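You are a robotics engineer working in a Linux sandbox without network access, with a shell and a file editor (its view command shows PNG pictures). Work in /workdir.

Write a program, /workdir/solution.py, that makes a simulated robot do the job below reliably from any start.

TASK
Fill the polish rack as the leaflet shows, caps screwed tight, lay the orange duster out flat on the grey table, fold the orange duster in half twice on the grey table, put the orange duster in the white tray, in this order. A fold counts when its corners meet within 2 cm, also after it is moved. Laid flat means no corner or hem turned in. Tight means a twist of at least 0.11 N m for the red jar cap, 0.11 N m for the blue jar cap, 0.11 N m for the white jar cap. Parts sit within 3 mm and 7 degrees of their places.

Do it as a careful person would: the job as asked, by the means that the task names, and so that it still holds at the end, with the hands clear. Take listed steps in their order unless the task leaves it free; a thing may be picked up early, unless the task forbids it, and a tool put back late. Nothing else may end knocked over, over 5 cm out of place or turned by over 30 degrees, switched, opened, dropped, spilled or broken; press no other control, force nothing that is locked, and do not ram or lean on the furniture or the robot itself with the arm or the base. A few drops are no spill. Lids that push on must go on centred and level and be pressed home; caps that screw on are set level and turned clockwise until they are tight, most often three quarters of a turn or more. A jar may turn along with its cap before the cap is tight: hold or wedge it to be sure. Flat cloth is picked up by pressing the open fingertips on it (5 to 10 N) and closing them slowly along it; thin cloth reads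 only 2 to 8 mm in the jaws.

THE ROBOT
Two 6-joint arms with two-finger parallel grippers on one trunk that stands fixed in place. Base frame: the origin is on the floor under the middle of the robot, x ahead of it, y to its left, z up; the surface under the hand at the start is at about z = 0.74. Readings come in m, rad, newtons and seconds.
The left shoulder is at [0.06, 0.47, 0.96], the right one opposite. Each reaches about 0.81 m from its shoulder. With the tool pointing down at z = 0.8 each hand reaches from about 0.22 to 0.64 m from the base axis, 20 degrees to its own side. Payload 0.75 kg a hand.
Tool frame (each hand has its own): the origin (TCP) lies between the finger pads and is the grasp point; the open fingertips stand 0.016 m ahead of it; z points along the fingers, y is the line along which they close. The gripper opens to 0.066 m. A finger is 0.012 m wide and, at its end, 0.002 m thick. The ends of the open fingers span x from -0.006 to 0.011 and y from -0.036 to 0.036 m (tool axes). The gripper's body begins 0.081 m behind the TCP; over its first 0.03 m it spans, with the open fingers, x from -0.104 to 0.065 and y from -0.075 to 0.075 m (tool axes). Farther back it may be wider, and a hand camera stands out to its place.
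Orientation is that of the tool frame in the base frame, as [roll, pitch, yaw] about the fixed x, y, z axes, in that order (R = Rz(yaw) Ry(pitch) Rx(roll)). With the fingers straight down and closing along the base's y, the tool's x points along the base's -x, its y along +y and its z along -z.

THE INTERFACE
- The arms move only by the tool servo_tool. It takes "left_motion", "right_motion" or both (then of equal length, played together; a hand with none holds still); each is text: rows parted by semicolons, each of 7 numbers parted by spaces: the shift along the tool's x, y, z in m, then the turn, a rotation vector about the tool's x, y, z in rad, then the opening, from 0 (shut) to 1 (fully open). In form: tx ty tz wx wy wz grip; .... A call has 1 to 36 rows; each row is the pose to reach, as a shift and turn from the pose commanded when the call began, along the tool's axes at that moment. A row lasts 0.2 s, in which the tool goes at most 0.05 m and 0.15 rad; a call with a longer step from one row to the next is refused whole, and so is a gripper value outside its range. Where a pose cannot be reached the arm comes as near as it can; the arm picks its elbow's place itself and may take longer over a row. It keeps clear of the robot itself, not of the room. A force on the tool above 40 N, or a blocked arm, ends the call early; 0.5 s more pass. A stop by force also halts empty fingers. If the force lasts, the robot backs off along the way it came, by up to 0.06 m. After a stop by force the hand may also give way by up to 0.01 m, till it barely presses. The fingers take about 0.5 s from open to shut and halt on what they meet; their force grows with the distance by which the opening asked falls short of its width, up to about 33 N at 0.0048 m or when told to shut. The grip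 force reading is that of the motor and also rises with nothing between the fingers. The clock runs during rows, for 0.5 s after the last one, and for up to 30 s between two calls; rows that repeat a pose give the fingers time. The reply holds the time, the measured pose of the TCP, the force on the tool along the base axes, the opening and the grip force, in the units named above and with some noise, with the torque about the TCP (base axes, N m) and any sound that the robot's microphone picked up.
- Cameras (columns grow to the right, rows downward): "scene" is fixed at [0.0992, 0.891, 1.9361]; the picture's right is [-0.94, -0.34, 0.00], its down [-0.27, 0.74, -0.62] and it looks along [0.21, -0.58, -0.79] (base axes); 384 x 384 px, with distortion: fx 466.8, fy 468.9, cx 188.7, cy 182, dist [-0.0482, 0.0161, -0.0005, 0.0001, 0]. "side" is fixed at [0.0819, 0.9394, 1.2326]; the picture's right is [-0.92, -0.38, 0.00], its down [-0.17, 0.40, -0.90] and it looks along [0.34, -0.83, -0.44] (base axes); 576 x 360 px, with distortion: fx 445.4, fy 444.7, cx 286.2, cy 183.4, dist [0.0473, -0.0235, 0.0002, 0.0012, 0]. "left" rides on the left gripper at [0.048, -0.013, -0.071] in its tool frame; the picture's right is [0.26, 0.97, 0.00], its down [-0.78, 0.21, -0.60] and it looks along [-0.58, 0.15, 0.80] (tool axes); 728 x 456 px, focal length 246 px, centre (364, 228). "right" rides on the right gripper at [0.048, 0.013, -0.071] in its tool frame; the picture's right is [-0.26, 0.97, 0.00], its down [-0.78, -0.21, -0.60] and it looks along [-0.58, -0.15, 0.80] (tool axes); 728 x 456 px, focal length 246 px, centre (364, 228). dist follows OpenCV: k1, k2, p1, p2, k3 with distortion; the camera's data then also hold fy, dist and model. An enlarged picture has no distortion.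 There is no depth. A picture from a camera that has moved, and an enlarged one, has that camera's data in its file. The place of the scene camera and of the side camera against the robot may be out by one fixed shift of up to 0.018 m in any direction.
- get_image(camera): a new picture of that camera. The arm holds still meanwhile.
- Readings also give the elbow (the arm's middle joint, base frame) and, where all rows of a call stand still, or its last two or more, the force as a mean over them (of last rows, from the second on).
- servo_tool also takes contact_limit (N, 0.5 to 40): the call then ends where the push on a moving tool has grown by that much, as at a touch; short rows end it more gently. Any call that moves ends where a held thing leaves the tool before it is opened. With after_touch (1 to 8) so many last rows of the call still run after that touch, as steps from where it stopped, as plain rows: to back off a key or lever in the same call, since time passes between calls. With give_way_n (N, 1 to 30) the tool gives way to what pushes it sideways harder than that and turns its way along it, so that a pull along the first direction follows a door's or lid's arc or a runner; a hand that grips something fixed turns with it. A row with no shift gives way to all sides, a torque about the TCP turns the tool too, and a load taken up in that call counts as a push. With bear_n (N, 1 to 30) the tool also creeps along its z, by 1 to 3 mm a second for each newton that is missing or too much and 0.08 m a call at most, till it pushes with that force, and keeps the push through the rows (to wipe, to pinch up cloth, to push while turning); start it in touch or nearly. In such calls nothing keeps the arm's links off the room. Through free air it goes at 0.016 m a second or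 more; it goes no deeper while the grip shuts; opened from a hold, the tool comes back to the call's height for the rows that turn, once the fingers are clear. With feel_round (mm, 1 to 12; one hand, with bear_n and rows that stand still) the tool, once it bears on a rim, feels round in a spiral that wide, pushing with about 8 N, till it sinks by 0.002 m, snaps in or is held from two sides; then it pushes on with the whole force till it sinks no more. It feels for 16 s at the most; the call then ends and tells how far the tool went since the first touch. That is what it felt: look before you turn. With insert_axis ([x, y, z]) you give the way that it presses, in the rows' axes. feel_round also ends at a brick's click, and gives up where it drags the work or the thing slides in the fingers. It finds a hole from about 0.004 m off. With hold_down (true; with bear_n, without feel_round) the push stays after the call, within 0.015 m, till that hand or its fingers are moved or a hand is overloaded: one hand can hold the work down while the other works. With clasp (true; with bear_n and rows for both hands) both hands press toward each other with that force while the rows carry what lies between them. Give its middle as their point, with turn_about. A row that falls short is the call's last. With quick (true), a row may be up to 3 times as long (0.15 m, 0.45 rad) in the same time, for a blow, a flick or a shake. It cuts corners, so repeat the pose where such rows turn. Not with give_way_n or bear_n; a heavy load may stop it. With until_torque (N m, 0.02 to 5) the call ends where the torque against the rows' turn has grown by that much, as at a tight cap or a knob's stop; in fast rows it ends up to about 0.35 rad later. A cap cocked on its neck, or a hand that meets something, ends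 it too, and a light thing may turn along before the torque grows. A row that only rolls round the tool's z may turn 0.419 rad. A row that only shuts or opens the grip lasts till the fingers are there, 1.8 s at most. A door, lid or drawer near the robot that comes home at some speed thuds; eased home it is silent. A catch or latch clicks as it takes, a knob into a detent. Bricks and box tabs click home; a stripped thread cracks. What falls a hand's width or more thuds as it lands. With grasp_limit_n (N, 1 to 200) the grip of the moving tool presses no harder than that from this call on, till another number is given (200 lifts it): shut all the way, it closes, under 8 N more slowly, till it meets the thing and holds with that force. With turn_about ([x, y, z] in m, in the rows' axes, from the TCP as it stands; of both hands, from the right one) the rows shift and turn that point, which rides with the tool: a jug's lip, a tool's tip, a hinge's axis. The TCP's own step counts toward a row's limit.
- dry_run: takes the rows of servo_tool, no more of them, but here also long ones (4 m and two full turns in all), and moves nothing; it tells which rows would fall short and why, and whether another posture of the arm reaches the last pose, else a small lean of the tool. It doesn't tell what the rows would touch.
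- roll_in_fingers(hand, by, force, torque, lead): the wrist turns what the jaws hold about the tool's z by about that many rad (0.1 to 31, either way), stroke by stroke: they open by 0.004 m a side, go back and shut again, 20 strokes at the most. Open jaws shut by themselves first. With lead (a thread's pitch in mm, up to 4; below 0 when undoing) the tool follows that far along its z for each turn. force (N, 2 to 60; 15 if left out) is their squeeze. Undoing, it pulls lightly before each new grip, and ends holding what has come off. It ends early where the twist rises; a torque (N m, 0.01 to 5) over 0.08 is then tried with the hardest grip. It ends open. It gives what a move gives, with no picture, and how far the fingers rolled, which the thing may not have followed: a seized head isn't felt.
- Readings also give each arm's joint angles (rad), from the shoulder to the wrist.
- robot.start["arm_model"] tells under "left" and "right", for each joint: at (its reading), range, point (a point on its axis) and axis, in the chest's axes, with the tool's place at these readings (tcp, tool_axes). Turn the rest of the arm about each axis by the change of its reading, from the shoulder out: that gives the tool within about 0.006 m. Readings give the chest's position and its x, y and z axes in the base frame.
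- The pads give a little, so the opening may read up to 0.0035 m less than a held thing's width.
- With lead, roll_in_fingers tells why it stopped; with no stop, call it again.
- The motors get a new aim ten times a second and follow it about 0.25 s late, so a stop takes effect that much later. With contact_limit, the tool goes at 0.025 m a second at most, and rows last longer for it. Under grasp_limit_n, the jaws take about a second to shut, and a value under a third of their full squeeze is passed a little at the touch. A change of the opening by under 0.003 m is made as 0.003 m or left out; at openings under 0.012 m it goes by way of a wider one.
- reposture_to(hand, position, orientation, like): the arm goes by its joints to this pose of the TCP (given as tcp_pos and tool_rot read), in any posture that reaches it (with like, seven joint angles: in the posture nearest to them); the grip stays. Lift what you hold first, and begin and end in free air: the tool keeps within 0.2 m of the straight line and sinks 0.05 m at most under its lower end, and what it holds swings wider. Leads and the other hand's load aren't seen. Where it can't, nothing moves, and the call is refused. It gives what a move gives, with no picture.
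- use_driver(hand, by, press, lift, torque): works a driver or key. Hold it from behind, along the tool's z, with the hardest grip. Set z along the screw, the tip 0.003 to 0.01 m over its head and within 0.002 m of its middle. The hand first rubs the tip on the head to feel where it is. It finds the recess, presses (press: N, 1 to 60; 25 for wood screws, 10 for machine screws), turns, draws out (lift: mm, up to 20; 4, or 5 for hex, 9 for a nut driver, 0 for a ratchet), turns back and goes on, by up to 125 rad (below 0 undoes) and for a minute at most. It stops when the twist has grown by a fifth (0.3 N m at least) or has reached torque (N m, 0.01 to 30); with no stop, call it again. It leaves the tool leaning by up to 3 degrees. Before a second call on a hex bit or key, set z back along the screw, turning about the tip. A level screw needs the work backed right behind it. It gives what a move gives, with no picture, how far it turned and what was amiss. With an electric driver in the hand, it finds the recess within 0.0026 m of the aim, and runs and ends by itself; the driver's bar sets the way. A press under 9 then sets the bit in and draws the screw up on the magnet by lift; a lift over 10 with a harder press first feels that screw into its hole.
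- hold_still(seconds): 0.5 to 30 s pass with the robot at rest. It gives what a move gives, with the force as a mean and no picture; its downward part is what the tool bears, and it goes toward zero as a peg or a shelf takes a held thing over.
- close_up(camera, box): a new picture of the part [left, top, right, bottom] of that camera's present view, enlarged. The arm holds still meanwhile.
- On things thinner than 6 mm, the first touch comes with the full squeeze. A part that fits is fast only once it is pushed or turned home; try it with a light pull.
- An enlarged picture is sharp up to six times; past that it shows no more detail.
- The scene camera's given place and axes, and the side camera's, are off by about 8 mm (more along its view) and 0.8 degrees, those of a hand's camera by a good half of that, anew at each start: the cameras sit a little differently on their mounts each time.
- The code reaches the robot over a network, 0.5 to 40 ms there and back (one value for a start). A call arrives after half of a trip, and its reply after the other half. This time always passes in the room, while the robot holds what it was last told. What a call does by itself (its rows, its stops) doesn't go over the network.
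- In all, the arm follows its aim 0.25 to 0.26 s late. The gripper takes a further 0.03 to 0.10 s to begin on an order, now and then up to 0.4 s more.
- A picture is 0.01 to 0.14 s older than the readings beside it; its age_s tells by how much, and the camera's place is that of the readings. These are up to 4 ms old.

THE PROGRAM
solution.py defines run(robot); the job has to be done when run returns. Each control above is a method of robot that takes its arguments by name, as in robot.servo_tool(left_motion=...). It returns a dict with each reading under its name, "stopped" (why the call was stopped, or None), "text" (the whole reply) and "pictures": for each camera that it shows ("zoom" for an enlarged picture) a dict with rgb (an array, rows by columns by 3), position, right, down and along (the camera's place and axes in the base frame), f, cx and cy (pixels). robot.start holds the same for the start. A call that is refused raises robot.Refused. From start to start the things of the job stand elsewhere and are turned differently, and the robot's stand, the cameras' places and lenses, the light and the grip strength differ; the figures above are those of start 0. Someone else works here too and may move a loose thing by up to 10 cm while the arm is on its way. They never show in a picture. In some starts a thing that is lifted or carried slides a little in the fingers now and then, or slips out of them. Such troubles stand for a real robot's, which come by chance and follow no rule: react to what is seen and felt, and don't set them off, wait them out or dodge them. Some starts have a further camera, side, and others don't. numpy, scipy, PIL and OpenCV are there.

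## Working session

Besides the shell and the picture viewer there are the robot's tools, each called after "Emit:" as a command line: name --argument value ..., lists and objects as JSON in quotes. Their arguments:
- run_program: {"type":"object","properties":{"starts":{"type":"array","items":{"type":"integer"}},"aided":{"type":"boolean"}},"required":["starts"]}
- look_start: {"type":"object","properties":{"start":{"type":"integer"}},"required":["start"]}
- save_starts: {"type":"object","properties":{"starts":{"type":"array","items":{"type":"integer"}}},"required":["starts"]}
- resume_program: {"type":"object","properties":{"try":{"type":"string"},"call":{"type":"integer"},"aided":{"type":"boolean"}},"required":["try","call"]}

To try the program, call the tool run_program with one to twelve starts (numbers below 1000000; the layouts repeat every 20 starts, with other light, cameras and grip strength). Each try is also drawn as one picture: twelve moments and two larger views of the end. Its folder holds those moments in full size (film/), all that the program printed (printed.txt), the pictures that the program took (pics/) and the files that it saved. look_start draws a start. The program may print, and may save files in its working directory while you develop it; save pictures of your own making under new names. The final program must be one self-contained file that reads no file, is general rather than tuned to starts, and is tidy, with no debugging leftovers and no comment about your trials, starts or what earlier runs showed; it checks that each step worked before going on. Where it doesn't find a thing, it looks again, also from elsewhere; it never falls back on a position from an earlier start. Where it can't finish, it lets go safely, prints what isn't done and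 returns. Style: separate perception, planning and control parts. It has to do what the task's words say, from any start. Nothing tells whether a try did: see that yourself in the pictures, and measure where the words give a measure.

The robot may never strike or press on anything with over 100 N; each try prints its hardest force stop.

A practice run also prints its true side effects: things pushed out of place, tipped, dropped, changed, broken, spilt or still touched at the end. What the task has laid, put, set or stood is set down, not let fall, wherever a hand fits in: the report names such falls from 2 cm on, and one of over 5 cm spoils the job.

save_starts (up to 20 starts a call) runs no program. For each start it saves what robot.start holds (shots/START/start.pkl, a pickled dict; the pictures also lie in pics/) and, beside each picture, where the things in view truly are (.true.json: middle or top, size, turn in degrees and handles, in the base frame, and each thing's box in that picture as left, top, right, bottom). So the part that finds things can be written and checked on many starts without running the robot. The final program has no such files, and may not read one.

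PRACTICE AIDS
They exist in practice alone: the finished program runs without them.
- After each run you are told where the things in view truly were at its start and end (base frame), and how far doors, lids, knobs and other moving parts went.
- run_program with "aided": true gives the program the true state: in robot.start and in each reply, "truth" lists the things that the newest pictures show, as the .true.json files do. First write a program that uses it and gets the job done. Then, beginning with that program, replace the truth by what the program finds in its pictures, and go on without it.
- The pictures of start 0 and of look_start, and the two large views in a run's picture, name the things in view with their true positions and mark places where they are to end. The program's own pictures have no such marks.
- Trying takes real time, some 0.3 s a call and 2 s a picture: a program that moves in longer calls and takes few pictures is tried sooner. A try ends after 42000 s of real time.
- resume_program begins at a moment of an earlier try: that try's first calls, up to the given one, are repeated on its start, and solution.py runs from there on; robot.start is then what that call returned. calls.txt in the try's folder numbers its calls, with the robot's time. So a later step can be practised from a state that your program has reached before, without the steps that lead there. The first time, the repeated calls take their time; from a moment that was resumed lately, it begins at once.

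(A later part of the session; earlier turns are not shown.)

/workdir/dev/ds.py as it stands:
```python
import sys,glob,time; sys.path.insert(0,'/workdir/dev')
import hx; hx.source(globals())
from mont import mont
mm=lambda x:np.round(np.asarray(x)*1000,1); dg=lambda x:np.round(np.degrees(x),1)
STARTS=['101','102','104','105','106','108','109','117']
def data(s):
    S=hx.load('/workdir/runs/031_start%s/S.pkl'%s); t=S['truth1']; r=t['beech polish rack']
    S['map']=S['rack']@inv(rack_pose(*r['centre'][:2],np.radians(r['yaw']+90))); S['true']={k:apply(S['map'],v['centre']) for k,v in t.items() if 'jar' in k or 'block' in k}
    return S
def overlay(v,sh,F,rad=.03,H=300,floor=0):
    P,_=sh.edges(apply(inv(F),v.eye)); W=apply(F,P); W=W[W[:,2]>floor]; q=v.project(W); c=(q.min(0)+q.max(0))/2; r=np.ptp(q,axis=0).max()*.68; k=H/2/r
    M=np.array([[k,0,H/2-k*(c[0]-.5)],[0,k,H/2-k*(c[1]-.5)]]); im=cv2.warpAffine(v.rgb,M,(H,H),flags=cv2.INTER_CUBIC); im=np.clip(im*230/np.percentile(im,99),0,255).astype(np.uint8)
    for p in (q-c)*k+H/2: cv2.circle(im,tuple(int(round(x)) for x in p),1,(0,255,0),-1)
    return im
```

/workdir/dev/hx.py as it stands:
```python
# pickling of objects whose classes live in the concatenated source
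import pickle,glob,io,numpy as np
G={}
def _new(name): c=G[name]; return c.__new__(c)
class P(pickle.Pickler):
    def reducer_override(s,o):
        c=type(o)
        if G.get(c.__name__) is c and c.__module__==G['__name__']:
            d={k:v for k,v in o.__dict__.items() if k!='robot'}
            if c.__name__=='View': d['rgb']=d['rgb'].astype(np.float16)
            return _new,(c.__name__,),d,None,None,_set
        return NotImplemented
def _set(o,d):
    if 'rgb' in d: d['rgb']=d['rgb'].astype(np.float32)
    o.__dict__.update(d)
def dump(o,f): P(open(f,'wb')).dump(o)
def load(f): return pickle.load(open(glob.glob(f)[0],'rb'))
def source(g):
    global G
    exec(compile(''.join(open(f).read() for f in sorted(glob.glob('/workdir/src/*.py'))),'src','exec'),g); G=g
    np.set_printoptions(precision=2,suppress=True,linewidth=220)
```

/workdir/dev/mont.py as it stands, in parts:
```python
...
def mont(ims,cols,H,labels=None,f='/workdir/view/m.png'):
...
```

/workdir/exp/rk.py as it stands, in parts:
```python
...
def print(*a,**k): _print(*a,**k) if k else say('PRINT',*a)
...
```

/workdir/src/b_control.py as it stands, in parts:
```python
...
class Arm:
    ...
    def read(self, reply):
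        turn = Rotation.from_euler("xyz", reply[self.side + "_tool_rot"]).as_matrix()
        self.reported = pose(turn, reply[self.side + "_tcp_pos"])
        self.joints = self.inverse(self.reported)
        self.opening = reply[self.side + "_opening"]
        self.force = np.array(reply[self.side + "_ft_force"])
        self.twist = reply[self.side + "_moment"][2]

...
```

```bash
cd /workdir && cat src/k_rack_job.py src/i_grips.py; cat exp/rk.py; ls runs | tr '\n' ' '
```

```text
SAFE_HEIGHT = MAT + 0.085
FULL_FORCE = 200
# With this grip the pads slip on a cap once it is well past tight.
CAP_FORCE = 17
POCKET_DEPTH = RACK_TOP - RACK_FLOOR
STROKE_START, STROKE_END = 2.6, -2.1


class RackWork:
    """Fills the rack with the left hand."""

    def __init__(self, bench):
        self.bench, self.body, self.arm = bench, bench.body, bench.body.left
        self.parts = leaflet_parts()
        self.seated = []
        self.ground = bench.rack @ pose(position=[-0.11, 0.03, 0.02])
        self.grip = self.taken_from = None

    def seat(self, part, depth=CAP_SET):
        rise = JAR.size[2] - depth if part.form is CAP else 0
        return self.bench.rack @ pose(position=[POCKET_X, POCKETS[part.pocket], RACK_FLOOR + rise])

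    def obstacles(self, but):
        boxes = [(self.bench.rack, RACK_SIZE)]
        for part in self.parts:
            if part is not but and part.frame is not None:
                boxes += solid_boxes(part.form, self.seat(part, CAP_TIGHT) if part in self.seated else part.frame)
        return boxes

    def rise(self):
        """Lifts the hand clear of everything on the mat."""
        lift = SAFE_HEIGHT - apply(self.arm.tool, PAD)[2]
        if lift > 0.004:
            self.body.move({self.arm: nearest_reachable(self.arm, shifted(self.arm.tool, lift * Z))}, speed=0.12)

    def register_rack(self, view):
        """Takes the rack's pose from a view; tells whether the view showed it."""
        contents = [apply(inv(self.bench.rack) @ self.seat(part, CAP_TIGHT), part.form.points) for part in self.seated]
        rack = refit_rack(view, self.bench.rack, contents)
        if rack is not None:
            self.bench.rack = rack
            for points in contents:
                view.hide(apply(rack, points))
        return rack is not None

    def survey(self, wanted):
        """Finds the rack and the loose parts, looking farther and from other sides until the wanted part shows."""
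        self.rise()
        for widen, sides in ((0, (0.0, 2.2, -2.2)), (0.08, (3.1, 1.5, -1.5)), (0.16, (0.7, -0.7, 2.6))):
            ground = apply(self.ground, along_outline(rectangle(0, 0, 0.28 + widen, 0.36 + widen, 0), 0.06)[0])
            views = []
            for side in sides:
                self.body.move({self.arm: vantage(self.arm, ground, heading(side))}, grip=1, rest=2)
                views.append(self.body.look(self.arm, ground, 0.03))
            if not any([self.register_rack(view) for view in views[::-1]]):
                self.bench.search_rack(self.arm)
            taken = [apply(self.bench.rack, RACK_OUTLINE)]
            for part in self.parts:
                if part not in self.seated:
                    part.frame = find_part(views, part, ground.mean(axis=0), 0.28, taken)
                    taken += [] if part.frame is None else [apply(part.frame, part.form.points)]
            if wanted.frame is not None:
                return
        raise Setback(f"the {wanted.name} was not found")

    def hover_over(self, part):
        """Brings the open hand over the part and looks, until the part stands where the hand expects it."""
        for _ in range(5):
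            grip = choose_grip(self.arm, part, self.seat(part), self.obstacles(part))
            taking = part.frame @ grip.tool
            hover = shifted(taking, -taking[:3, 2] * (SAFE_HEIGHT - apply(taking, PAD)[2]))
            self.rise()
            self.body.move({self.arm: nearest_reachable(self.arm, hover)}, grip=1, rest=2)
            view = self.body.look(self.arm, apply(part.frame, part.form.points), 0.02)
            fit = best_pose([view], part.form, [part.frame], part.frame, tilt=0.01)
            if fit.matched < 0.6 or fit.visible < 0.4:
                self.survey(part)
                continue
            moved, part.frame = norm(fit.frame[:3, 3] - part.frame[:3, 3]), fit.frame
            if moved < 0.01:
                return grip
        raise Setback(f"the {part.name} could not be made out")

    def take(self, part, grip):
        """Grips the part and lifts it a little."""
        taking = part.frame @ grip.tool
        gap = max(part.form.size[2] - part.form.shoulder - 0.008, 0) + part.form.bite + 0.005
        target, way = apply(taking, PAD), taking[:3, 2]
        self.body.move({self.arm: shifted(taking, -(gap + 0.006) * way)}, speed=0.1, grip=grip.opening / FULL_OPENING)
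        self.body.creep(self.arm, PAD, target, way, [gap])
        self.body.line_up(self.arm, PAD, target, way, within=0.0012)
        if self.body.creep(self.arm, PAD, target, way, [0.55 * gap, 0.004, 0, 0]) > 0.004:
            raise Setback(f"the fingers met something on their way to the {part.name}")
        self.body.line_up(self.arm, PAD, target, way, within=0.0012)
        self.body.set_grip([self.arm], 0, grasp_limit_n=CAP_FORCE if part.form is CAP else FULL_FORCE)
        self.grip = Grip(inv(squared_in_jaws(inv(self.arm.tool) @ part.frame, grip)), grip.width, grip.opening)
        self.check_hold(part)
        self.taken_from = self.arm.tool
        self.body.move({self.arm: shifted(self.arm.tool, 0.014 * Z)}, speed=0.06, rest=1)
        self.see_in_hand(part)

    def check_hold(self, part):
        if not -0.005 < self.arm.opening - self.grip.width < 0.004:
            raise Setback(f"the {part.name} is not between the fingers")

    def see_in_hand(self, part):
        """Measures how the part sits in the fingers."""
        self.check_hold(part)
        expected = self.arm.tool @ inv(self.grip.tool)
        view = self.body.look(self.arm, apply(expected, part.form.points), 0.008)
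        fit = fit_in_hand(view, part.form, expected)
        if fit.matched < 0.6:
            raise Setback(f"the {part.name} sits askew in the fingers")
        self.grip.tool = inv(fit.frame) @ view.tool

    def cross_to(self, part, goal):
        """Carries the part over to a pose of the tool, as low as is safe."""
        outline = [along_outline(rectangle(0, 0, *part.form.size[:2], z), 0.008)[0] for z in (0, 0.015)]
        way = lowest_crossing(self.arm, goal, apply(inv(self.grip.tool), np.vstack(outline)), self.obstacles(part))
        if self.body.move({self.arm: way[0]}, speed=0.1) or self.body.follow({self.arm: way[1:]}, speed=0.1):
            raise Setback(f"the way with the {part.name} was cut short")

    def carry(self, part, depth):
        """Holds the part over its seat and looks at both, until neither has shifted; returns the seat's pose."""
        for _ in range(4):
            cost, seat = choose_turn(self.arm, part.form, self.seat(part), self.grip, self.arm.joints[5], self.obstacles(part))
            if cost == np.inf:
                raise Setback(f"the {part.name} cannot be set into its place as it is held")
            turn, goal = inv(self.seat(part)) @ seat, shifted(seat @ self.grip.tool, (depth + 0.014) * Z)
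            self.cross_to(part, goal)
            self.body.move({self.arm: shifted(goal, -0.004 * Z)}, speed=0.08, rest=2)
            self.see_in_hand(part)
            view = self.body.look(self.arm)
            view.hide(apply(view.tool @ inv(self.grip.tool), part.form.points))
            if not self.register_rack(view):
                raise Setback("the rack is not where it was")
            seat = self.seat(part) @ turn
            miss = inv(seat) @ self.arm.tool @ inv(self.grip.tool)
            if norm(miss[:2, 3]) < 0.008 and np.all(np.abs(rotvec(miss[:3, :3])) < [0.05, 0.05, 1 if part.form is CAP else 0.03]):
                return seat
        raise Setback(f"the {part.name} cannot be brought over its place")

    def lower(self, part, seat, depth):
        """Lowers the held part in, feeling for the way where it catches; tells whether it is then seen to sit."""
        foot, target = inv(self.grip.tool)[:3, 3], seat[:3, 3]
        twist = rotvec(seat[:3, :3] @ self.grip.tool[:3, :3] @ self.arm.tool[:3, :3].T)[2]
        if part.form is not CAP and abs(twist) > 0.008:
            self.body.roll(self.arm, -twist)
        self.body.creep(self.arm, foot, target, -Z, [depth + 0.006, depth + 0.003, depth + 0.003])
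        self.body.line_up(self.arm, foot, target - 0.0005 * X, -Z)
        if self.body.stir_down(self.arm, foot, target + max(depth - 0.007, 0) * Z - 0.0005 * X) > 0.003:
            self.body.feel_in(self.arm)
        if self.body.creep(self.arm, foot, target, -Z, [0.003, -0.001]) > 0.55 * depth:
            return False
        return fit_in_seat(self.body.look(self.arm, apply(seat, part.form.points), 0.012), part, seat) is not None

    def set_in(self, part):
        depth = CAP_SET if part.form is CAP else POCKET_DEPTH
        for _ in range(4):
            seat = self.carry(part, depth)
            if self.lower(part, seat, depth):
                self.taken_from = None
                return
            self.body.move({self.arm: shifted(seat @ self.grip.tool, (depth + 0.014) * Z)}, speed=0.05, rest=1)
            self.see_in_hand(part)
        raise Setback(f"the {part.name} does not go into its place")

    def grip_cap_anew(self, cap, turned):
        """Opens the fingers, rolls the wrist back and grips the cap squarely."""
        self.body.set_grip([self.arm], CAP.size[0] + 0.011)
        target = apply(self.seat(cap), (CAP.size[2] - CAP.bite + 0.001 - min(turned * THREAD_LEAD, CAP_TIGHT - CAP_SET)) * Z)
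        tool = pose(downward(self.arm.bearing_to(target) + STROKE_START), target + FINGERTIP * Z)
        for _ in range(4):
            if norm(self.arm.tool[:3, 3] - tool[:3, 3]) > 0.003 or angle_between(self.arm.tool[:3, 2], -Z) > 0.035:
                self.body.move({self.arm: shifted(tool, 0.005 * Z)}, turn_rate=0.72)
                self.body.creep(self.arm, FINGERTIP * Z, target, -Z, [0, 0])
            while self.arm.joints[5] < STROKE_START - 0.3:
                self.body.roll(self.arm, max(self.arm.joints[5] - STROKE_START, -1.7))
            self.body.line_up(self.arm, FINGERTIP * Z, target, -Z)
            if norm(apply(self.arm.tool, FINGERTIP * Z) - target) < 0.003:
                break
        self.body.set_grip([self.arm], 0, grasp_limit_n=CAP_FORCE + max(0.0, turned - 12))
        if abs(self.arm.opening - CAP.size[0]) > 0.004:
            raise Setback(f"the {cap.name} is not on its jar")

    def tighten(self):
        """Turns on in small steps; tells whether the cap then resists as a tight one does.

        The wrist's readings include its friction, so the marks lie well above the twist that is asked for.
        """
        readings = []
        for _ in range(8):
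            self.body.roll(self.arm, 0.1)
            readings.append(self.arm.twist)
            if len(readings) > 1 and (readings[-1] > 0.29 or sum(readings[-3:]) > 0.65):
                return True
        return np.mean(readings[-4:]) > 0.17

    def screw_tight(self, cap, held_true):
        """Turns the cap stroke by stroke until it is tight."""
        turned = 0.0
        while turned < 20:
            if not held_true or self.arm.joints[5] < STROKE_END + 0.3:
                self.grip_cap_anew(cap, turned)
            held_true, start = True, self.arm.joints[5]
            stopped = self.body.roll(self.arm, min(start - STROKE_END, 1.7), THREAD_LEAD, 0.14 if turned < 7 else 0.08, until_torque=0.12)
            if abs(self.arm.opening - CAP.size[0]) > 0.004:
                raise Setback(f"the fingers slipped off the {cap.name}")
            if (stopped or self.arm.twist > 0.14) and self.tighten():
                return
            turned += start - self.arm.joints[5]
        raise Setback(f"the {cap.name} does not get tight")

    def let_go(self, part):
        """Opens the fingers and lifts the hand away; a part that is not in its place is first put back."""
        if self.taken_from is not None and self.arm.opening > 0.012:
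            self.cross_to(part, shifted(self.taken_from, 0.018 * Z))
            points = apply(inv(self.grip.tool), part.form.points)
            lowest = points[np.argmin(points @ self.taken_from[2, :3])]
            ground = at_height(apply(self.taken_from, lowest), apply(part.frame, part.form.points)[:, 2].min())
            self.body.creep(self.arm, lowest, ground, -Z, [0.006, 0.001])
        self.taken_from = None
        self.body.set_grip([self.arm], self.arm.opening + 0.008)
        if apply(self.arm.tool, PAD)[2] < SAFE_HEIGHT - 0.02:
            self.body.move({self.arm: shifted(self.arm.tool, -0.028 * self.arm.tool[:3, 2])}, speed=0.08)
        self.rise()

    def height_over_seat(self, part):
        """Looks at the part's place; returns how high over its seat the part stands there, or None if it does not."""
        self.body.set_grip([self.arm], FULL_OPENING)
        for side in (None, 3.1, 0.0):
            if side is not None:
                self.body.move({self.arm: vantage(self.arm, apply(self.bench.rack, RACK_OUTLINE), heading(side))}, rest=2)
            if self.register_rack(self.body.look(self.arm)):
                seat = self.seat(part, CAP_TIGHT)
                frame = fit_in_seat(self.body.look(self.arm, apply(seat, part.form.points), 0.015), part, seat)
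                if frame is not None:
                    part.frame = frame
                    return (inv(seat) @ frame)[2, 3]
        part.frame = None
        return None

    def put_in(self, part):
        on_jar = False
        for _ in range(6):
            tight = part.form is not CAP
            try:
                if not on_jar:
                    if part.frame is None:
                        self.survey(part)
                    self.take(part, self.hover_over(part))
                    self.set_in(part)
                if part.form is CAP:
                    held = inv(self.grip.tool)
                    self.screw_tight(part, not on_jar and angle_between(held[:3, 2], -Z) < 0.06 and norm(held[:2, 3]) < 0.002)
                    tight = True
            except Setback as setback:
                print(f"Trying again, as {setback}.")
            self.let_go(part)
            height = self.height_over_seat(part)
            if tight and height is not None and height < 0.002:
                self.seated.append(part)
                return
            on_jar = part.form is CAP and height is not None
        raise Setback(f"the {part.name} would not go into its place")

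    def fill(self):
        self.body.move({self.arm: nearest_reachable(self.arm, pose(downward(), apply(self.bench.rack, [-0.02, 0, 0.12])))})
        self.body.warm_up(self.arm)
        for part in self.parts:
            self.put_in(part)
PAD = np.array([0.002, 0.0, FINGERTIP])
PALM = np.array(list(itertools.product(np.linspace(-0.104, 0.065, 9), np.linspace(-0.075, 0.075, 7), [-0.081])))


def hand_points(opening):
    """Points all over the fingers and the underside of the gripper's body."""
    depths = np.r_[FINGERTIP, np.arange(0.012, -0.06, -0.006)]
    halves, thicknesses = (np.interp(-depths, -FINGER[:, 0], FINGER[:, k]) for k in (1, 2))
    fingers = [[PAD[0] + x * half, side * (opening / 2 + y * thick), z] for z, half, thick in zip(depths, halves, thicknesses)
               for x in (-1, 0, 1) for y in (0, 0.5, 1) for side in (-1, 1)]
    return np.vstack([fingers, PALM])


def clearance(points, boxes):
    """The least distance from the points to any of the (frame, size) boxes, which stand on their frames."""
    gaps = [norm(np.maximum(np.abs(apply(inv(frame), points) - size[2] / 2 * Z) - np.divide(size, 2), 0)).min(initial=1.0)
            for frame, size in boxes]
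    return min(gaps, default=1.0)


@dataclass
class Grip:
    """A way to hold a part: the tool's pose in the part's frame, the width held and the jaws' opening beforehand."""
    tool: np.ndarray
    width: float
    opening: float


def grips_on(form):
    """The ways to take a part by its sides, each with a cost."""
    quarters = max(4, form.turns)
    for k, lean, play in itertools.product(range(quarters), (0, -0.2, 0.2, -0.4, 0.4), (0.012, 0.007)):
        turn = downward(2 * np.pi * k / quarters, lean)
        width = form.size[1 - k % 2]
        pinched = (form.shoulder - form.bite / 2) * Z
        pad = FINGERTIP * Z if form is CAP else PAD
        tool = pose(turn, pinched - turn @ (pad - (form.bite / 2 - 0.004 * abs(lean)) * Z))
        yield abs(lean) + 30 * (0.012 - play) + 2 * (width > 0.04), Grip(tool, width, width + play)


def squared_in_jaws(held, grip):
    """A part's pose in the tool's frame once the flat jaws have centred it and turned it square."""
    middle = apply(grip.tool, PAD - 0.008 * Z)
    turn = turning(held[:3, :3] @ grip.tool[:3, 1], Y) @ held[:3, :3]
    return pose(turn, apply(held, middle) * [1, 0, 1] - turn @ middle)


def nearest_reachable(arm, frame):
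    """The pose itself, or else the same with the fingers leaned outward as little as will do."""
    for lean in np.arange(0, 1.0, 0.04):
        turn = rot(lean * heading(arm.bearing_to(frame[:3, 3]) - np.pi / 2)) @ frame[:3, :3]
        leaned = pose(turn, apply(frame, PAD) - turn @ PAD)
        if arm.reaches(leaned, 0.01):
            return leaned
    raise Setback(f"the {arm.side} hand cannot reach {np.round(frame[:3, 3], 2)}")


def posture_cost(arm, frame):
    """Grows toward the end of the arm's reach and of the wrist's roll; endless where the pose is out of reach."""
    if not (arm.reaches(frame, 0.03) and arm.reaches(shifted(frame, 0.05 * Z), -0.02)):
        return np.inf
    joints = arm.solve(frame)
    return 0.08 * joints[5] ** 2 + 2 * max(0, arm.low[2] + 0.35 - joints[2])


def crowding(tool, opening, boxes):
    """Grows as the hand comes near any of the boxes; endless where it would touch."""
    gap = clearance(apply(tool, hand_points(opening)), boxes)
    return np.inf if gap < 0.0015 else 80 * max(0, 0.007 - gap)


def choose_turn(arm, form, seat, grip, roll, boxes):
    """The cost and pose of the best among the turns in which a held part fits its seat.

    Jaws that close across the rack are preferred, since a jar that catches on a rim then cannot swivel in them.
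    """
    options = []
    for k in range(form.turns):
        turned = seat @ pose(rot(2 * np.pi * k / form.turns * Z))
        tool = turned @ grip.tool
        along = abs(tool[:3, 1] @ seat[:3, 1]) if form is JAR else 0.0
        options.append((posture_cost(arm, tool) + 0.1 * abs(arm.solve(tool)[5] - roll) + 0.7 * along, turned))
    options.sort(key=lambda option: option[0])
    return min(((cost + 0.5 * crowding(turned @ grip.tool, grip.width + 0.006, boxes), turned) for cost, turned in options[:4]),
               key=lambda option: option[0])


def choose_grip(arm, part, seat, boxes):
    """The best grip for taking a part and setting it into its seat."""
    best = (np.inf, None)
    for cost, grip in sorted(grips_on(part.form), key=lambda option: option[0]):
        taking = part.frame @ grip.tool
        cost += posture_cost(arm, taking) + 6 * abs(taking[2, 1]) * (part.form is CAP)
        if cost < best[0]:
            cost += crowding(taking, grip.opening, boxes)
        if cost < best[0]:
            cost += choose_turn(arm, part.form, seat, grip, arm.solve(taking)[5], boxes)[0]
            best = min(best, (cost, grip), key=lambda option: option[0])
    if best[1] is None:
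        raise Setback(f"there is no way to take the {part.name}")
    return best[1]


def lowest_crossing(arm, goal, load, boxes):
    """The lowest level way over to a goal on which the hand and its load (points in the tool's frame) keep clear."""
    here, ways = arm.tool, []
    points = np.vstack([load, hand_points(arm.opening)])
    across = np.cross(Z, goal[:3, 3] - here[:3, 3])
    for swerve in (0, -0.25, 0.25, -0.5, 0.5):
        middle = shifted(arm.true_tool(arm.route([goal], 2)[0], arm.errors), swerve * across)
        tools = [arm.true_tool(joints, arm.errors) for joints in arm.route([middle, goal], 16)]
        swept = np.vstack([apply(pose(tool[:3, :3], tool[:3, 3] * [1, 1, 0]), points) for tool in [here, *tools]])
        for z in np.arange(max(here[2, 3], goal[2, 3]), TABLE + 0.2, 0.005):
            if clearance(swept[swept[:, 2] + z < TABLE + 0.09] + z * Z, boxes) > 0.011:
                break
        way = [pose(frame[:3, :3], at_height(frame[:3, 3], z)) for frame in (here, middle, goal)]
        if all(arm.reaches(frame, -0.02) for frame in way):
            ways.append((z + 0.02 * abs(swerve), way))
    if not ways:
        raise Setback("there is no clear way to the rack")
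    return min(ways, key=lambda option: option[0])[1]


def fl(F): return '%s y%.0f t%.1f'%(mm(F[:3,3]),dg(bearing(F[:3,0])),dg(angle_between(F[:3,2],Z)))
watch('choose_grip',lambda r,a,p,*k:(p.name,fl(p.frame),'w',r.width,r.opening,dg(rotvec(r.tool[:3,:3]@np.diag([-1,1,-1]))),'roll',float(dg(a.solve(p.frame@r.tool)[5]))))
watch('fit_in_hand',lambda r,v,f,e:(round(r.visible,2),round(r.matched,2),diff(inv(v.tool)@r.frame,inv(v.tool)@e)))
watch('creep',lambda r,b,a,p,t,w,g:(mm(g[-1]),mm(apply(a.tool,p)-t),a.force),Body)
watch('line_up',lambda r,b,a,p,t,w,**k:(mm(apply(a.tool,p)-t),float(dg(angle_between(a.tool[:3,2],w))),mm(a.friction)),Body)
watch('stir_down',lambda r,b,a,p,t:(mm(apply(a.tool,p)-t),a.force,'jaws',a.tool[:3,1]),Body)
_fs=fit_shape
def fit_shape(v,s,f,spans,*a):
    r=_fs(v,s,f,spans,*a); D.fs=getattr(D,'fs',[])[-4:]+[(round(float(r.visible),2),round(float(r.matched),2))]
    return r
_rr=refit_rack
def refit_rack(v,o,c):
    D.fs=[]; r=_rr(v,o,c); say('rack',D.fs,r is not None and diff(r,o)); return r
def cap_truth(p):
    t=D.truth[p.name.replace('cap','jar cap')]; j=D.truth[p.pocket+' compound jar']; r=D.truth['beech polish rack']
    return mm(np.subtract(t['centre'],j['centre'])),'yaw',t['yaw'],'tilt',t['tilt'],'jar',j['centre'],j['yaw'],j['tilt'],'rack',r['centre'][:2],r['yaw']
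watch('feel_in',lambda r,b,a:(a.force,D.reply.get('the left tool went since the first touch')),Body)
_roll=Body.roll
def roll(b,a,x,*k,**o):
    r=_roll(b,a,x,*k,**o); D.tw=getattr(D,'tw',[])+[(round(float(x),2),a.twist)+(('STOP',) if r else ())]; return r
Body.roll=roll
def twl(*a): t,D.tw=getattr(D,'tw',[]),[]; return [x for x in t if x[0]>0]
watch('screw_tight',twl,RackWork)
watch('height_over_seat',lambda r,w,p:(p.name,r and float(mm(r))),RackWork)
watch('fit_in_seat',lambda r,v,p,s:(D.fs[-3:],r is not None and diff(r,s)))
watch('best_pose',lambda r,v,f,g,*a,**k:(round(r.visible,2),round(r.matched,2),diff(r.frame,g[0])) if len(v)==1 else '')
_say=say
def say(*a):
    if a[-1]!='' if isinstance(a[-1],str) else True: _say(*a)
watch('survey',lambda r,w,p:[(q.name,q.frame is not None and fl(q.frame)) for q in w.parts if q not in w.seated],RackWork)
watch('put_in',lambda r,w,p:('SEAT',p.name,(cap_truth(p) if p.form is CAP else seat_error(p)) if D.truth else None),RackWork)
_print=print
def print(*a,**k): _print(*a,**k) if k else say('PRINT',*a)
def start_no():
    import re; return int(re.search(r'start(\d+)',os.getcwd()).group(1))
002_start0 003_start12 004_start0 004_start2 004_start5 005_start7 006_start7 007_start10 007_start7 008_start10 008_start7 009_start10 010_start1 010_start2 010_start3 011_start2 011_start7 012_start10 012_start7 013_start7 014_start7 015_start7 016_start7 017_start7 018_start7 019_start7 020_start7 021_start7 022_start7 023_start7 024_start7 025_start7 026_start7 027_start7 028_start7 029_start7 030_start7 031_start101 031_start102 031_start104 031_start105 031_start106 031_start107 031_start108 031_start109 031_start112 031_start115 031_start117 031_start119 032_start104 033_start104 034_start104 035_start104 036_start104 037_start104 038_start104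 039_start104 040_start202 040_start204 040_start209 040_start217 041_start302 041_start303 041_start305 041_start306 041_start310 041_start311 042_start302 042_start303 042_start305 042_start310 043_start302 043_start303 043_start305 043_start306 043_start310 043_start311 
```

View /workdir/start0/pics/000_scene.png

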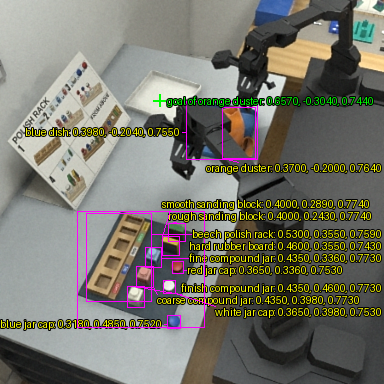

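```bash
cd /workdir
python - <<'E'
import json,glob,numpy as np
for s in range(20):
    T={}
    for f in glob.glob('/workdir/shots/%d/**/*.true.json'%s,recursive=True):
        d=json.load(open(f)); d=d if isinstance(d,list) else d.get('things',d)
        for t in d: T[t['name']]=t
    if s==0: print(T.keys()); print(T['blue dish'],T['orange duster'],[T[k] for k in T if 'tray' in k or 'table' in k or 'leaf' in k])
    g=lambda k:(np.round(T[k]['centre'][:2],3).tolist(),T[k].get('yaw')) if k in T else None
    print(s,'mat',g('hard rubber board'),'dish',g('blue dish'),'tray',g('white tray'))
E
```

```text
dict_keys(['coarse compound jar', 'fine compound jar', 'finish compound jar', 'rough sanding block', 'smooth sanding block', 'red jar cap', 'blue jar cap', 'white jar cap', 'orange duster', 'grey table', 'linen tray', 'hard rubber board', 'blue dish', 'beech polish rack'])
{'name': 'blue dish', 'centre': [0.398, -0.204, 0.755], 'size': [0.24, 0.21, 0.03], 'yaw': -86.0, 'tilt': 0, 'foot_top_z': [0.74, 0.77], 'box': [0, 0, 170, 151]} {'name': 'orange duster', 'centre': [0.37, -0.2, 0.764], 'corners': [[0.269, -0.097, 0.782], [0.384, -0.305, 0.781], [0.447, -0.255, 0.75], [0.323, -0.104, 0.747]], 'top_z': 0.805, 'own_corners': [[0.382, -0.18, 0.747], [0.447, -0.255, 0.75], [0.416, -0.161, 0.789], [0.269, -0.097, 0.782]], 'lies_open': 0.31, 'box': [0, 0, 108, 99]} [{'name': 'grey table', 'top': [0.598, 0.045, 0.74], 'size': [1.224, 0.676], 'yaw': -90.0}, {'name': 'linen tray', 'top': [0.657, -0.304, 0.744], 'size': [0.209, 0.209], 'yaw': -96.0}]
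0 mat ([0.46, 0.355], -90.0) dish ([0.398, -0.204], -86.0) tray None
1 mat ([0.46, 0.355], -90.0) dish ([0.398, -0.282], -95.0) tray ([0.649, -0.305], -82.0)
2 mat ([0.51, 0.305], -90.0) dish ([0.437, -0.371], -82.0) tray None
3 mat None dish ([0.448, -0.367], -91.0) tray None
4 mat ([0.46, 0.255], -90.0) dish ([0.396, -0.397], -90.0) tray ([0.652, -0.408], -96.0)
5 mat ([0.46, 0.355], -90.0) dish ([0.382, -0.303], -93.0) tray None
6 mat ([0.51, 0.305], -90.0) dish ([0.434, -0.222], -92.0) tray None
7 mat ([0.51, 0.305], -90.0) dish ([0.435, -0.36], -92.0) tray None
8 mat ([0.46, 0.355], -90.0) dish ([0.408, -0.18], -91.0) tray None
9 mat ([0.51, 0.305], -90.0) dish ([0.439, -0.354], -91.0) tray None
10 mat ([0.46, 0.355], -90.0) dish ([0.403, -0.318], -94.0) tray None
11 mat ([0.51, 0.305], -90.0) dish ([0.432, -0.297], -90.0) tray None
12 mat ([0.46, 0.255], -90.0) dish ([0.412, -0.41], -91.0) tray None
13 mat ([0.51, 0.305], -90.0) dish ([0.448, -0.319], -83.0) tray None
14 mat ([0.46, 0.255], -90.0) dish ([0.4, -0.375], -87.0) tray None
15 mat ([0.46, 0.255], -90.0) dish ([0.396, -0.41], -94.0) tray ([0.653, -0.422], -98.0)
16 mat ([0.46, 0.355], -90.0) dish ([0.402, -0.299], -91.0) tray ([0.646, -0.308], -88.0)
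17 mat ([0.46, 0.255], -90.0) dish ([0.385, -0.371], -87.0) tray None
18 mat ([0.51, 0.305], -90.0) dish ([0.459, -0.26], -97.0) tray None
19 mat ([0.46, 0.455], -90.0) dish ([0.392, -0.131], -88.0) tray ([0.625, -0.195], -90.0)
```

```bash
cd /workdir && cat dev/mont.py dev/sh.py; cat > /tmp/a.py <<'E'
exec(open('/workdir/dev/ds.py').read())
ims=[]
for s in STARTS[:3]:
    S=data(s); ims+=[np.clip(v.rgb,0,255).astype(np.uint8) for v in S['table']]
H=[cv2.resize(i,(455,285)) for i in ims]
cv2.imwrite('/workdir/view/m.png',np.vstack([np.hstack(H[k*4:k*4+4]) for k in range(3)])[...,::-1])
E
python /tmp/a.py; cat src/d_rack.py | sed -n 1,119p
```

```text
import cv2,numpy as np
def mont(ims,cols,H,labels=None,f='/workdir/view/m.png'):
    out=[]
    for k,im in enumerate(ims):
        im=np.clip(im,0,255).astype(np.uint8); im=cv2.resize(im,(round(im.shape[1]*H/im.shape[0]),H),interpolation=cv2.INTER_AREA)[...,::-1].copy()
        if labels: cv2.putText(im,str(labels[k]),(2,12),0,.45,(0,255,255))
        out.append(im)
    rows=[np.hstack(out[i:i+cols]) for i in range(0,len(out),cols)]; W=max(r.shape[1] for r in rows)
    cv2.imwrite(f,np.vstack([np.pad(r,((0,0),(0,W-r.shape[1]),(0,0))) for r in rows]))
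# sh.py RUN cols height [from] [to] [kinds]: montage of v/*.png (+ views if 'v' in kinds)
import sys,glob,os; sys.path.insert(0,'/workdir/dev')
import hx; hx.source(globals())
run,cols,H=sys.argv[1],int(sys.argv[2]),int(sys.argv[3]); a=int(sys.argv[4]) if len(sys.argv)>4 else 0; b=int(sys.argv[5]) if len(sys.argv)>5 else 1e9; kinds=sys.argv[6] if len(sys.argv)>6 else 'pc'
ims=[]
for f in sorted(glob.glob('/workdir/runs/%s*/v/*'%run)):
    n=os.path.basename(f); k='v' if n.endswith('pkl') else 'p' if n[4]=='.' else n[4]
    if not a<=int(n[:4])<=b or k not in kinds: continue
    im=hx.load(f).rgb[...,::-1].astype(np.uint8) if k=='v' else cv2.imread(f)
    im=cv2.resize(im,None,fx=H/im.shape[0],fy=H/im.shape[0],interpolation=cv2.INTER_AREA)[:H].copy()
    cv2.putText(im,f.split('/')[3].split('start')[1]+':'+n[:-4].lstrip('0'),(2,12),0,.45,(0,255,255)); ims.append(im)
rows=[np.hstack(ims[i:i+cols]) for i in range(0,len(ims),cols)]; W=max(r.shape[1] for r in rows)
cv2.imwrite('/workdir/view/m.png',np.vstack([np.pad(r,((0,0),(0,W-r.shape[1]),(0,0))) for r in rows])); print(len(ims),W,H*len(rows))
# ======================================================================================
# Perception: the rack, which also serves to calibrate the arms
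# ======================================================================================

# The rack's frame lies on the mat, with x pointing away from the labels.
RACK_TOP = 0.026
RACK_SIZE = (0.082, 0.256, RACK_TOP)
RACK_FLOOR = 0.0105
POCKETS = {"coarse": 0.0955, "fine": 0.0355, "finish": -0.0245, "rough": -0.0725, "smooth": -0.1125}
POCKET_X = 0.005
RACK_OUTLINE = rectangle(0, 0, *RACK_SIZE)
RACK_MOUTHS = [rectangle(POCKET_X, y, *((0.0392, 0.0392) if y > -0.05 else (0.0512, 0.0232)), RACK_TOP)
               for y in POCKETS.values()]
RACK_LABELS = [rectangle(-0.032, y, 0.014, 0.032, 0.0085) for y in POCKETS.values()]
RACK = Shape([], [rectangle(0.009, 0, 0.064, 0.256, RACK_TOP), *RACK_MOUTHS, *RACK_LABELS], 0.003)
RACK_EDGES = RACK.edges(Z)
RACK_MARKS = np.vstack([RACK.lines[0], RACK_LABELS[0][:1], RACK_LABELS[-1][:1]])
RACK_SPANS = (0.006, 0.004, 0.003, 0.002, 0.0015)


def rack_pose(x, y, yaw):
    return pose(rot(yaw * Z), [x, y, MAT])


def slide_rack(view, screen, reach, guesses):
    """Slides each guessed rack pose over the picture, as both appear on the plane `screen`.

    Returns (guess, shift) pairs, first those that best meet the picture's lines on wood-coloured ground.
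    """
    chart = Chart([-reach - 0.18] * 2, [reach + 0.18] * 2, 0, 0.002)
    seen = view.sees(apply(screen, chart.points))
    colours = view.colours(apply(screen, chart.points)) / view.white() + 0.03
    wood = np.clip((colours[..., 0] - colours[..., 2]) / (colours[..., 0] + colours[..., 2]), 0, 0.2) * 5 * seen
    lines = line_field(colours, 1.2) * cv2.erode(seen.astype(np.uint8), np.ones((7, 7)))[..., None]
    layers = np.dstack([lines, wood]).astype(np.float32)
    eye, found = apply(inv(screen), view.eye), []
    for guess in guesses:
        def cells(points):
            rays = apply(inv(screen) @ guess, points) - eye
            return np.clip((eye - rays * eye[2] / rays[:, 2:])[:, :2] / chart.cell + 90.5, 0, 180)

        stencil = np.zeros((181, 181, 3), np.float32)
        for margin, weight in ((0.02, -0.04), (0.0, 0.02)):
            body = np.vstack([RACK_OUTLINE, RACK_OUTLINE * [1, 1, 0]]) + margin * np.sign(RACK_OUTLINE[[0, 1, 2, 3] * 2]) * [1, 1, 0]
            cv2.fillConvexPoly(stencil, cv2.convexHull(cells(body).astype(np.int32)), (0, 0, weight))
        places = cells(RACK_EDGES[0])
        columns, rows = places.astype(int).T
        stencil[rows, columns, :2] = line_vectors(cells(RACK_EDGES[0] + 1e-3 * RACK_EDGES[1]) - places)
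        _, score, _, where = cv2.minMaxLoc(cv2.matchTemplate(layers, stencil, cv2.TM_CCORR))
        found.append((score, guess, screen[:3, :3] @ chart.place(np.add(where, 90))))
    return [match[1:] for match in sorted(found, key=lambda match: -match[0])]


def guess_rack(view, place, reach):
    """The likeliest pose of the rack within reach of a place, from a view that looks down on it."""
    guesses = [rack_pose(*place[:2], yaw) for yaw in np.radians(np.arange(0, 360, 4))]
    return shifted(*slide_rack(view, pose(position=at_height(place, MAT + RACK_TOP)), reach, guesses)[0])


def refit_rack(view, rack, contents):
    """The rack's pose in a view, sought near its last pose and then farther off; None if the view does not show it.

    `contents` are clouds of points, in the rack's frame, round the things that hide parts of it.
    """
    def fitted(guess):
        masked = copy.copy(view)
        masked.clear = view.clear.copy()
        for points in contents:
            masked.hide(apply(guess, points))
        return fit_shape([masked], RACK, guess, (0.005, 0.003, 0.002, 0.0012), (0.02, 0.02, 0.02, 0.01, 0.01, 0.1))

    fits = [fitted(rack)]
    if fits[0].matched < 0.62:
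        turned = [rack @ pose(rot(yaw * Z)) for yaw in np.radians(np.arange(-12, 13, 3))]
        fits += [fitted(shifted(*match)) for match in slide_rack(view, rack @ pose(position=RACK_TOP * Z), 0.02, turned)[:2]]
    fits = [fit for fit in fits if fit.visible > 0.12]
    if all(fit.matched < 0.5 for fit in fits):
        fits = [fit for fit in [fitted(guess_rack(view, rack[:3, 3], 0.14))] if fit.visible > 0.45]
    best = max(fits, key=lambda fit: fit.matched, default=Fit(rack))
    return best.frame if best.matched >= 0.5 else None


def spot_rack(view, rack):
    """The rack's pose as this view alone gives it, or None; the camera may look some degrees astray."""
    def about_eye(turn):
        return pose(turn, view.eye - turn @ view.eye)

    centre = apply(rack, RACK_TOP * Z)
    sight = centre - view.eye
    screen = pose(turning(Z, -sight), centre)
    guesses = [about_eye(rot(roll * unit(sight))) @ shifted(rack, farther * sight)
               for roll in np.radians([-8, -4, 0, 4, 8]) for farther in (-0.06, 0, 0.06)]
    fits = [fit_shape([view], RACK, about_eye(turning(sight, sight + shift)) @ guess, RACK_SPANS)
            for guess, shift in slide_rack(view, screen, 0.1, guesses)[:4]]
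    best = max(fits, key=lambda fit: fit.merit)
    return best.frame if best.visible > 0.45 and best.matched > 0.5 and best.frame[2, 2] > 0.97 else None


def calibrate(arm, sightings, rack, free_rack):
    """Fits the arm's errors to (view, pixels of the rack's marks) pairs; returns the rack's pose and the misfit."""
    slack = np.r_[0.02, 0.02, 0.02, 0.06, 0.06, 0.06, [0.01] * 3, [0.008] * 3, [0.01] * 3]
    slack[[0, 6, 7]] *= 0.1 if free_rack else 2

    def rack_at(values):
        return rack @ nudge([values[15], values[16], 0, 0, 0, values[17]]) if free_rack else rack

    def misses(values):
        errors, marks = values[:15], apply(rack_at(values), RACK_MARKS)
        mount = arm.true_mount(errors)
        pixel_misses = [(view.project(marks, arm.true_tool(view.joints, errors) @ mount @ view.aim) - seen).ravel()
                        * FOCAL / view.focal for view, seen in sightings]
        return np.r_[np.concatenate(pixel_misses), 0.5 * errors / slack, values[15:]]

    fit = least_squares(misses, np.r_[arm.errors, 0, 0, 0], x_scale=0.01)
    fit = least_squares(misses, fit.x, loss="cauchy", x_scale=0.01)
    arm.errors = fit.x[:15]
    return rack_at(fit.x), np.abs(fit.fun[:-18]).reshape(len(sightings), -1).mean(axis=1)

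Traceback (most recent call last):
  File "/tmp/a.py", line 6, in <module>
    cv2.imwrite('/workdir/view/m.png',np.vstack([np.hstack(H[k*4:k*4+4]) for k in range(3)])[...,::-1])
                                      ~~~~~~~~~^^^^^^^^^^^^^^^^^^^^^^^^^^^^^^^^^^^^^^^^^^^^^
ValueError: all the input array dimensions except for the concatenation axis must match exactly, but along dimension 1, the array at index 0 has size 1820 and the array at index 2 has size 910
```

View /workdir/view/m.png

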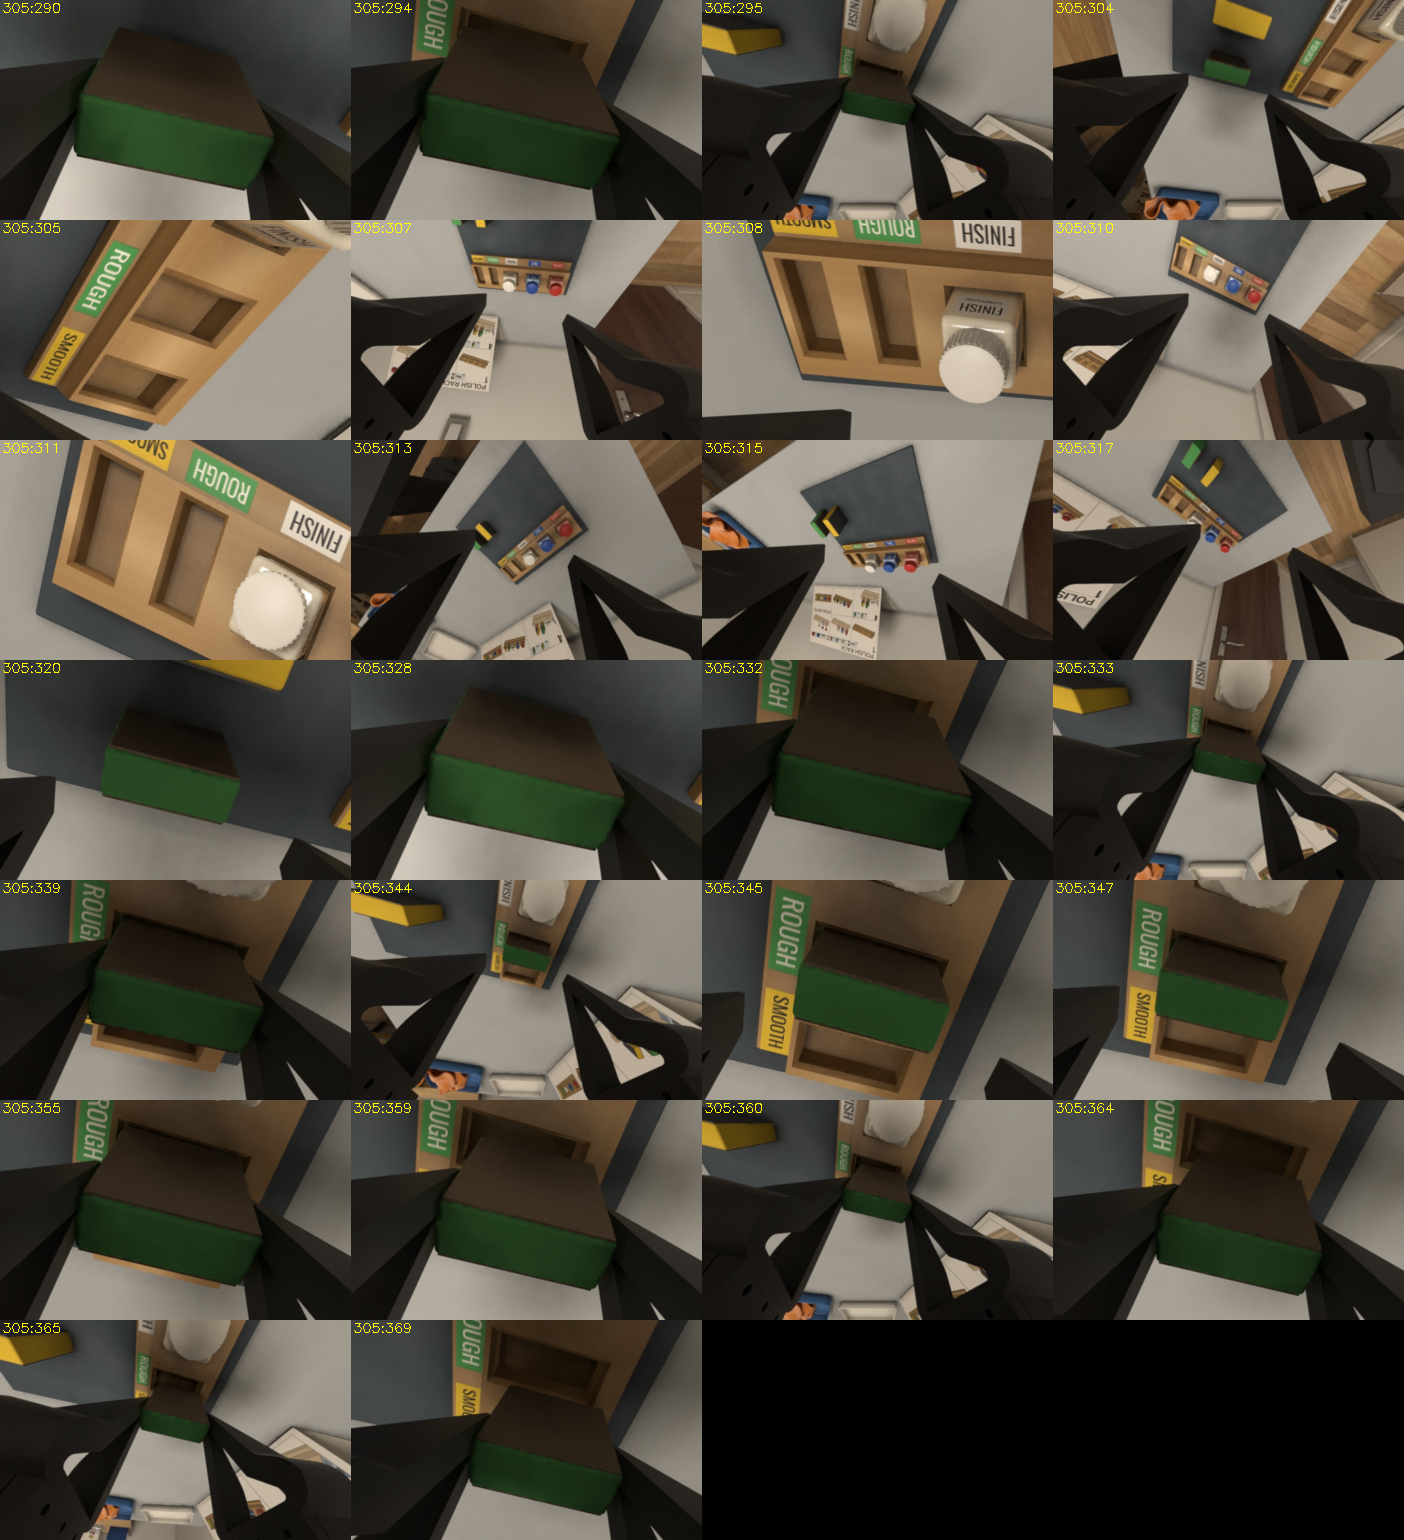

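```bash
cd /workdir && cat > /tmp/a.py <<'E'
exec(open('/workdir/dev/ds.py').read())
ims=[];L=[]
for s in STARTS:
    S=data(s); print(s,len(S['table']),[k for k in S],end=' ')
    for v in S['table'][:2]: ims.append(v.rgb); L.append(s)
mont(ims[:8],2,380,L)
E
python /tmp/a.py
```

```text
101 4 ['rack', 'truth0', 'survey', 'truth1', 'hover', 'table', 'truth2', 'map', 'true'] 102 2 ['rack', 'truth0', 'survey', 'truth1', 'hover', 'table', 'map', 'true'] 104 4 ['rack', 'truth0', 'survey', 'truth1', 'hover', 'table', 'truth2', 'map', 'true'] 105 4 ['rack', 'truth0', 'survey', 'truth1', 'hover', 'table', 'truth2', 'map', 'true'] 106 4 ['rack', 'truth0', 'survey', 'truth1', 'hover', 'table', 'truth2', 'map', 'true'] 108 4 ['rack', 'truth0', 'survey', 'truth1', 'hover', 'table', 'truth2', 'map', 'true'] 109 4 ['rack', 'truth0', 'survey', 'truth1', 'hover', 'table', 'truth2', 'map', 'true'] 117 4 ['rack', 'truth0', 'survey', 'truth1', 'hover', 'table', 'truth2', 'map', 'true'] 
```

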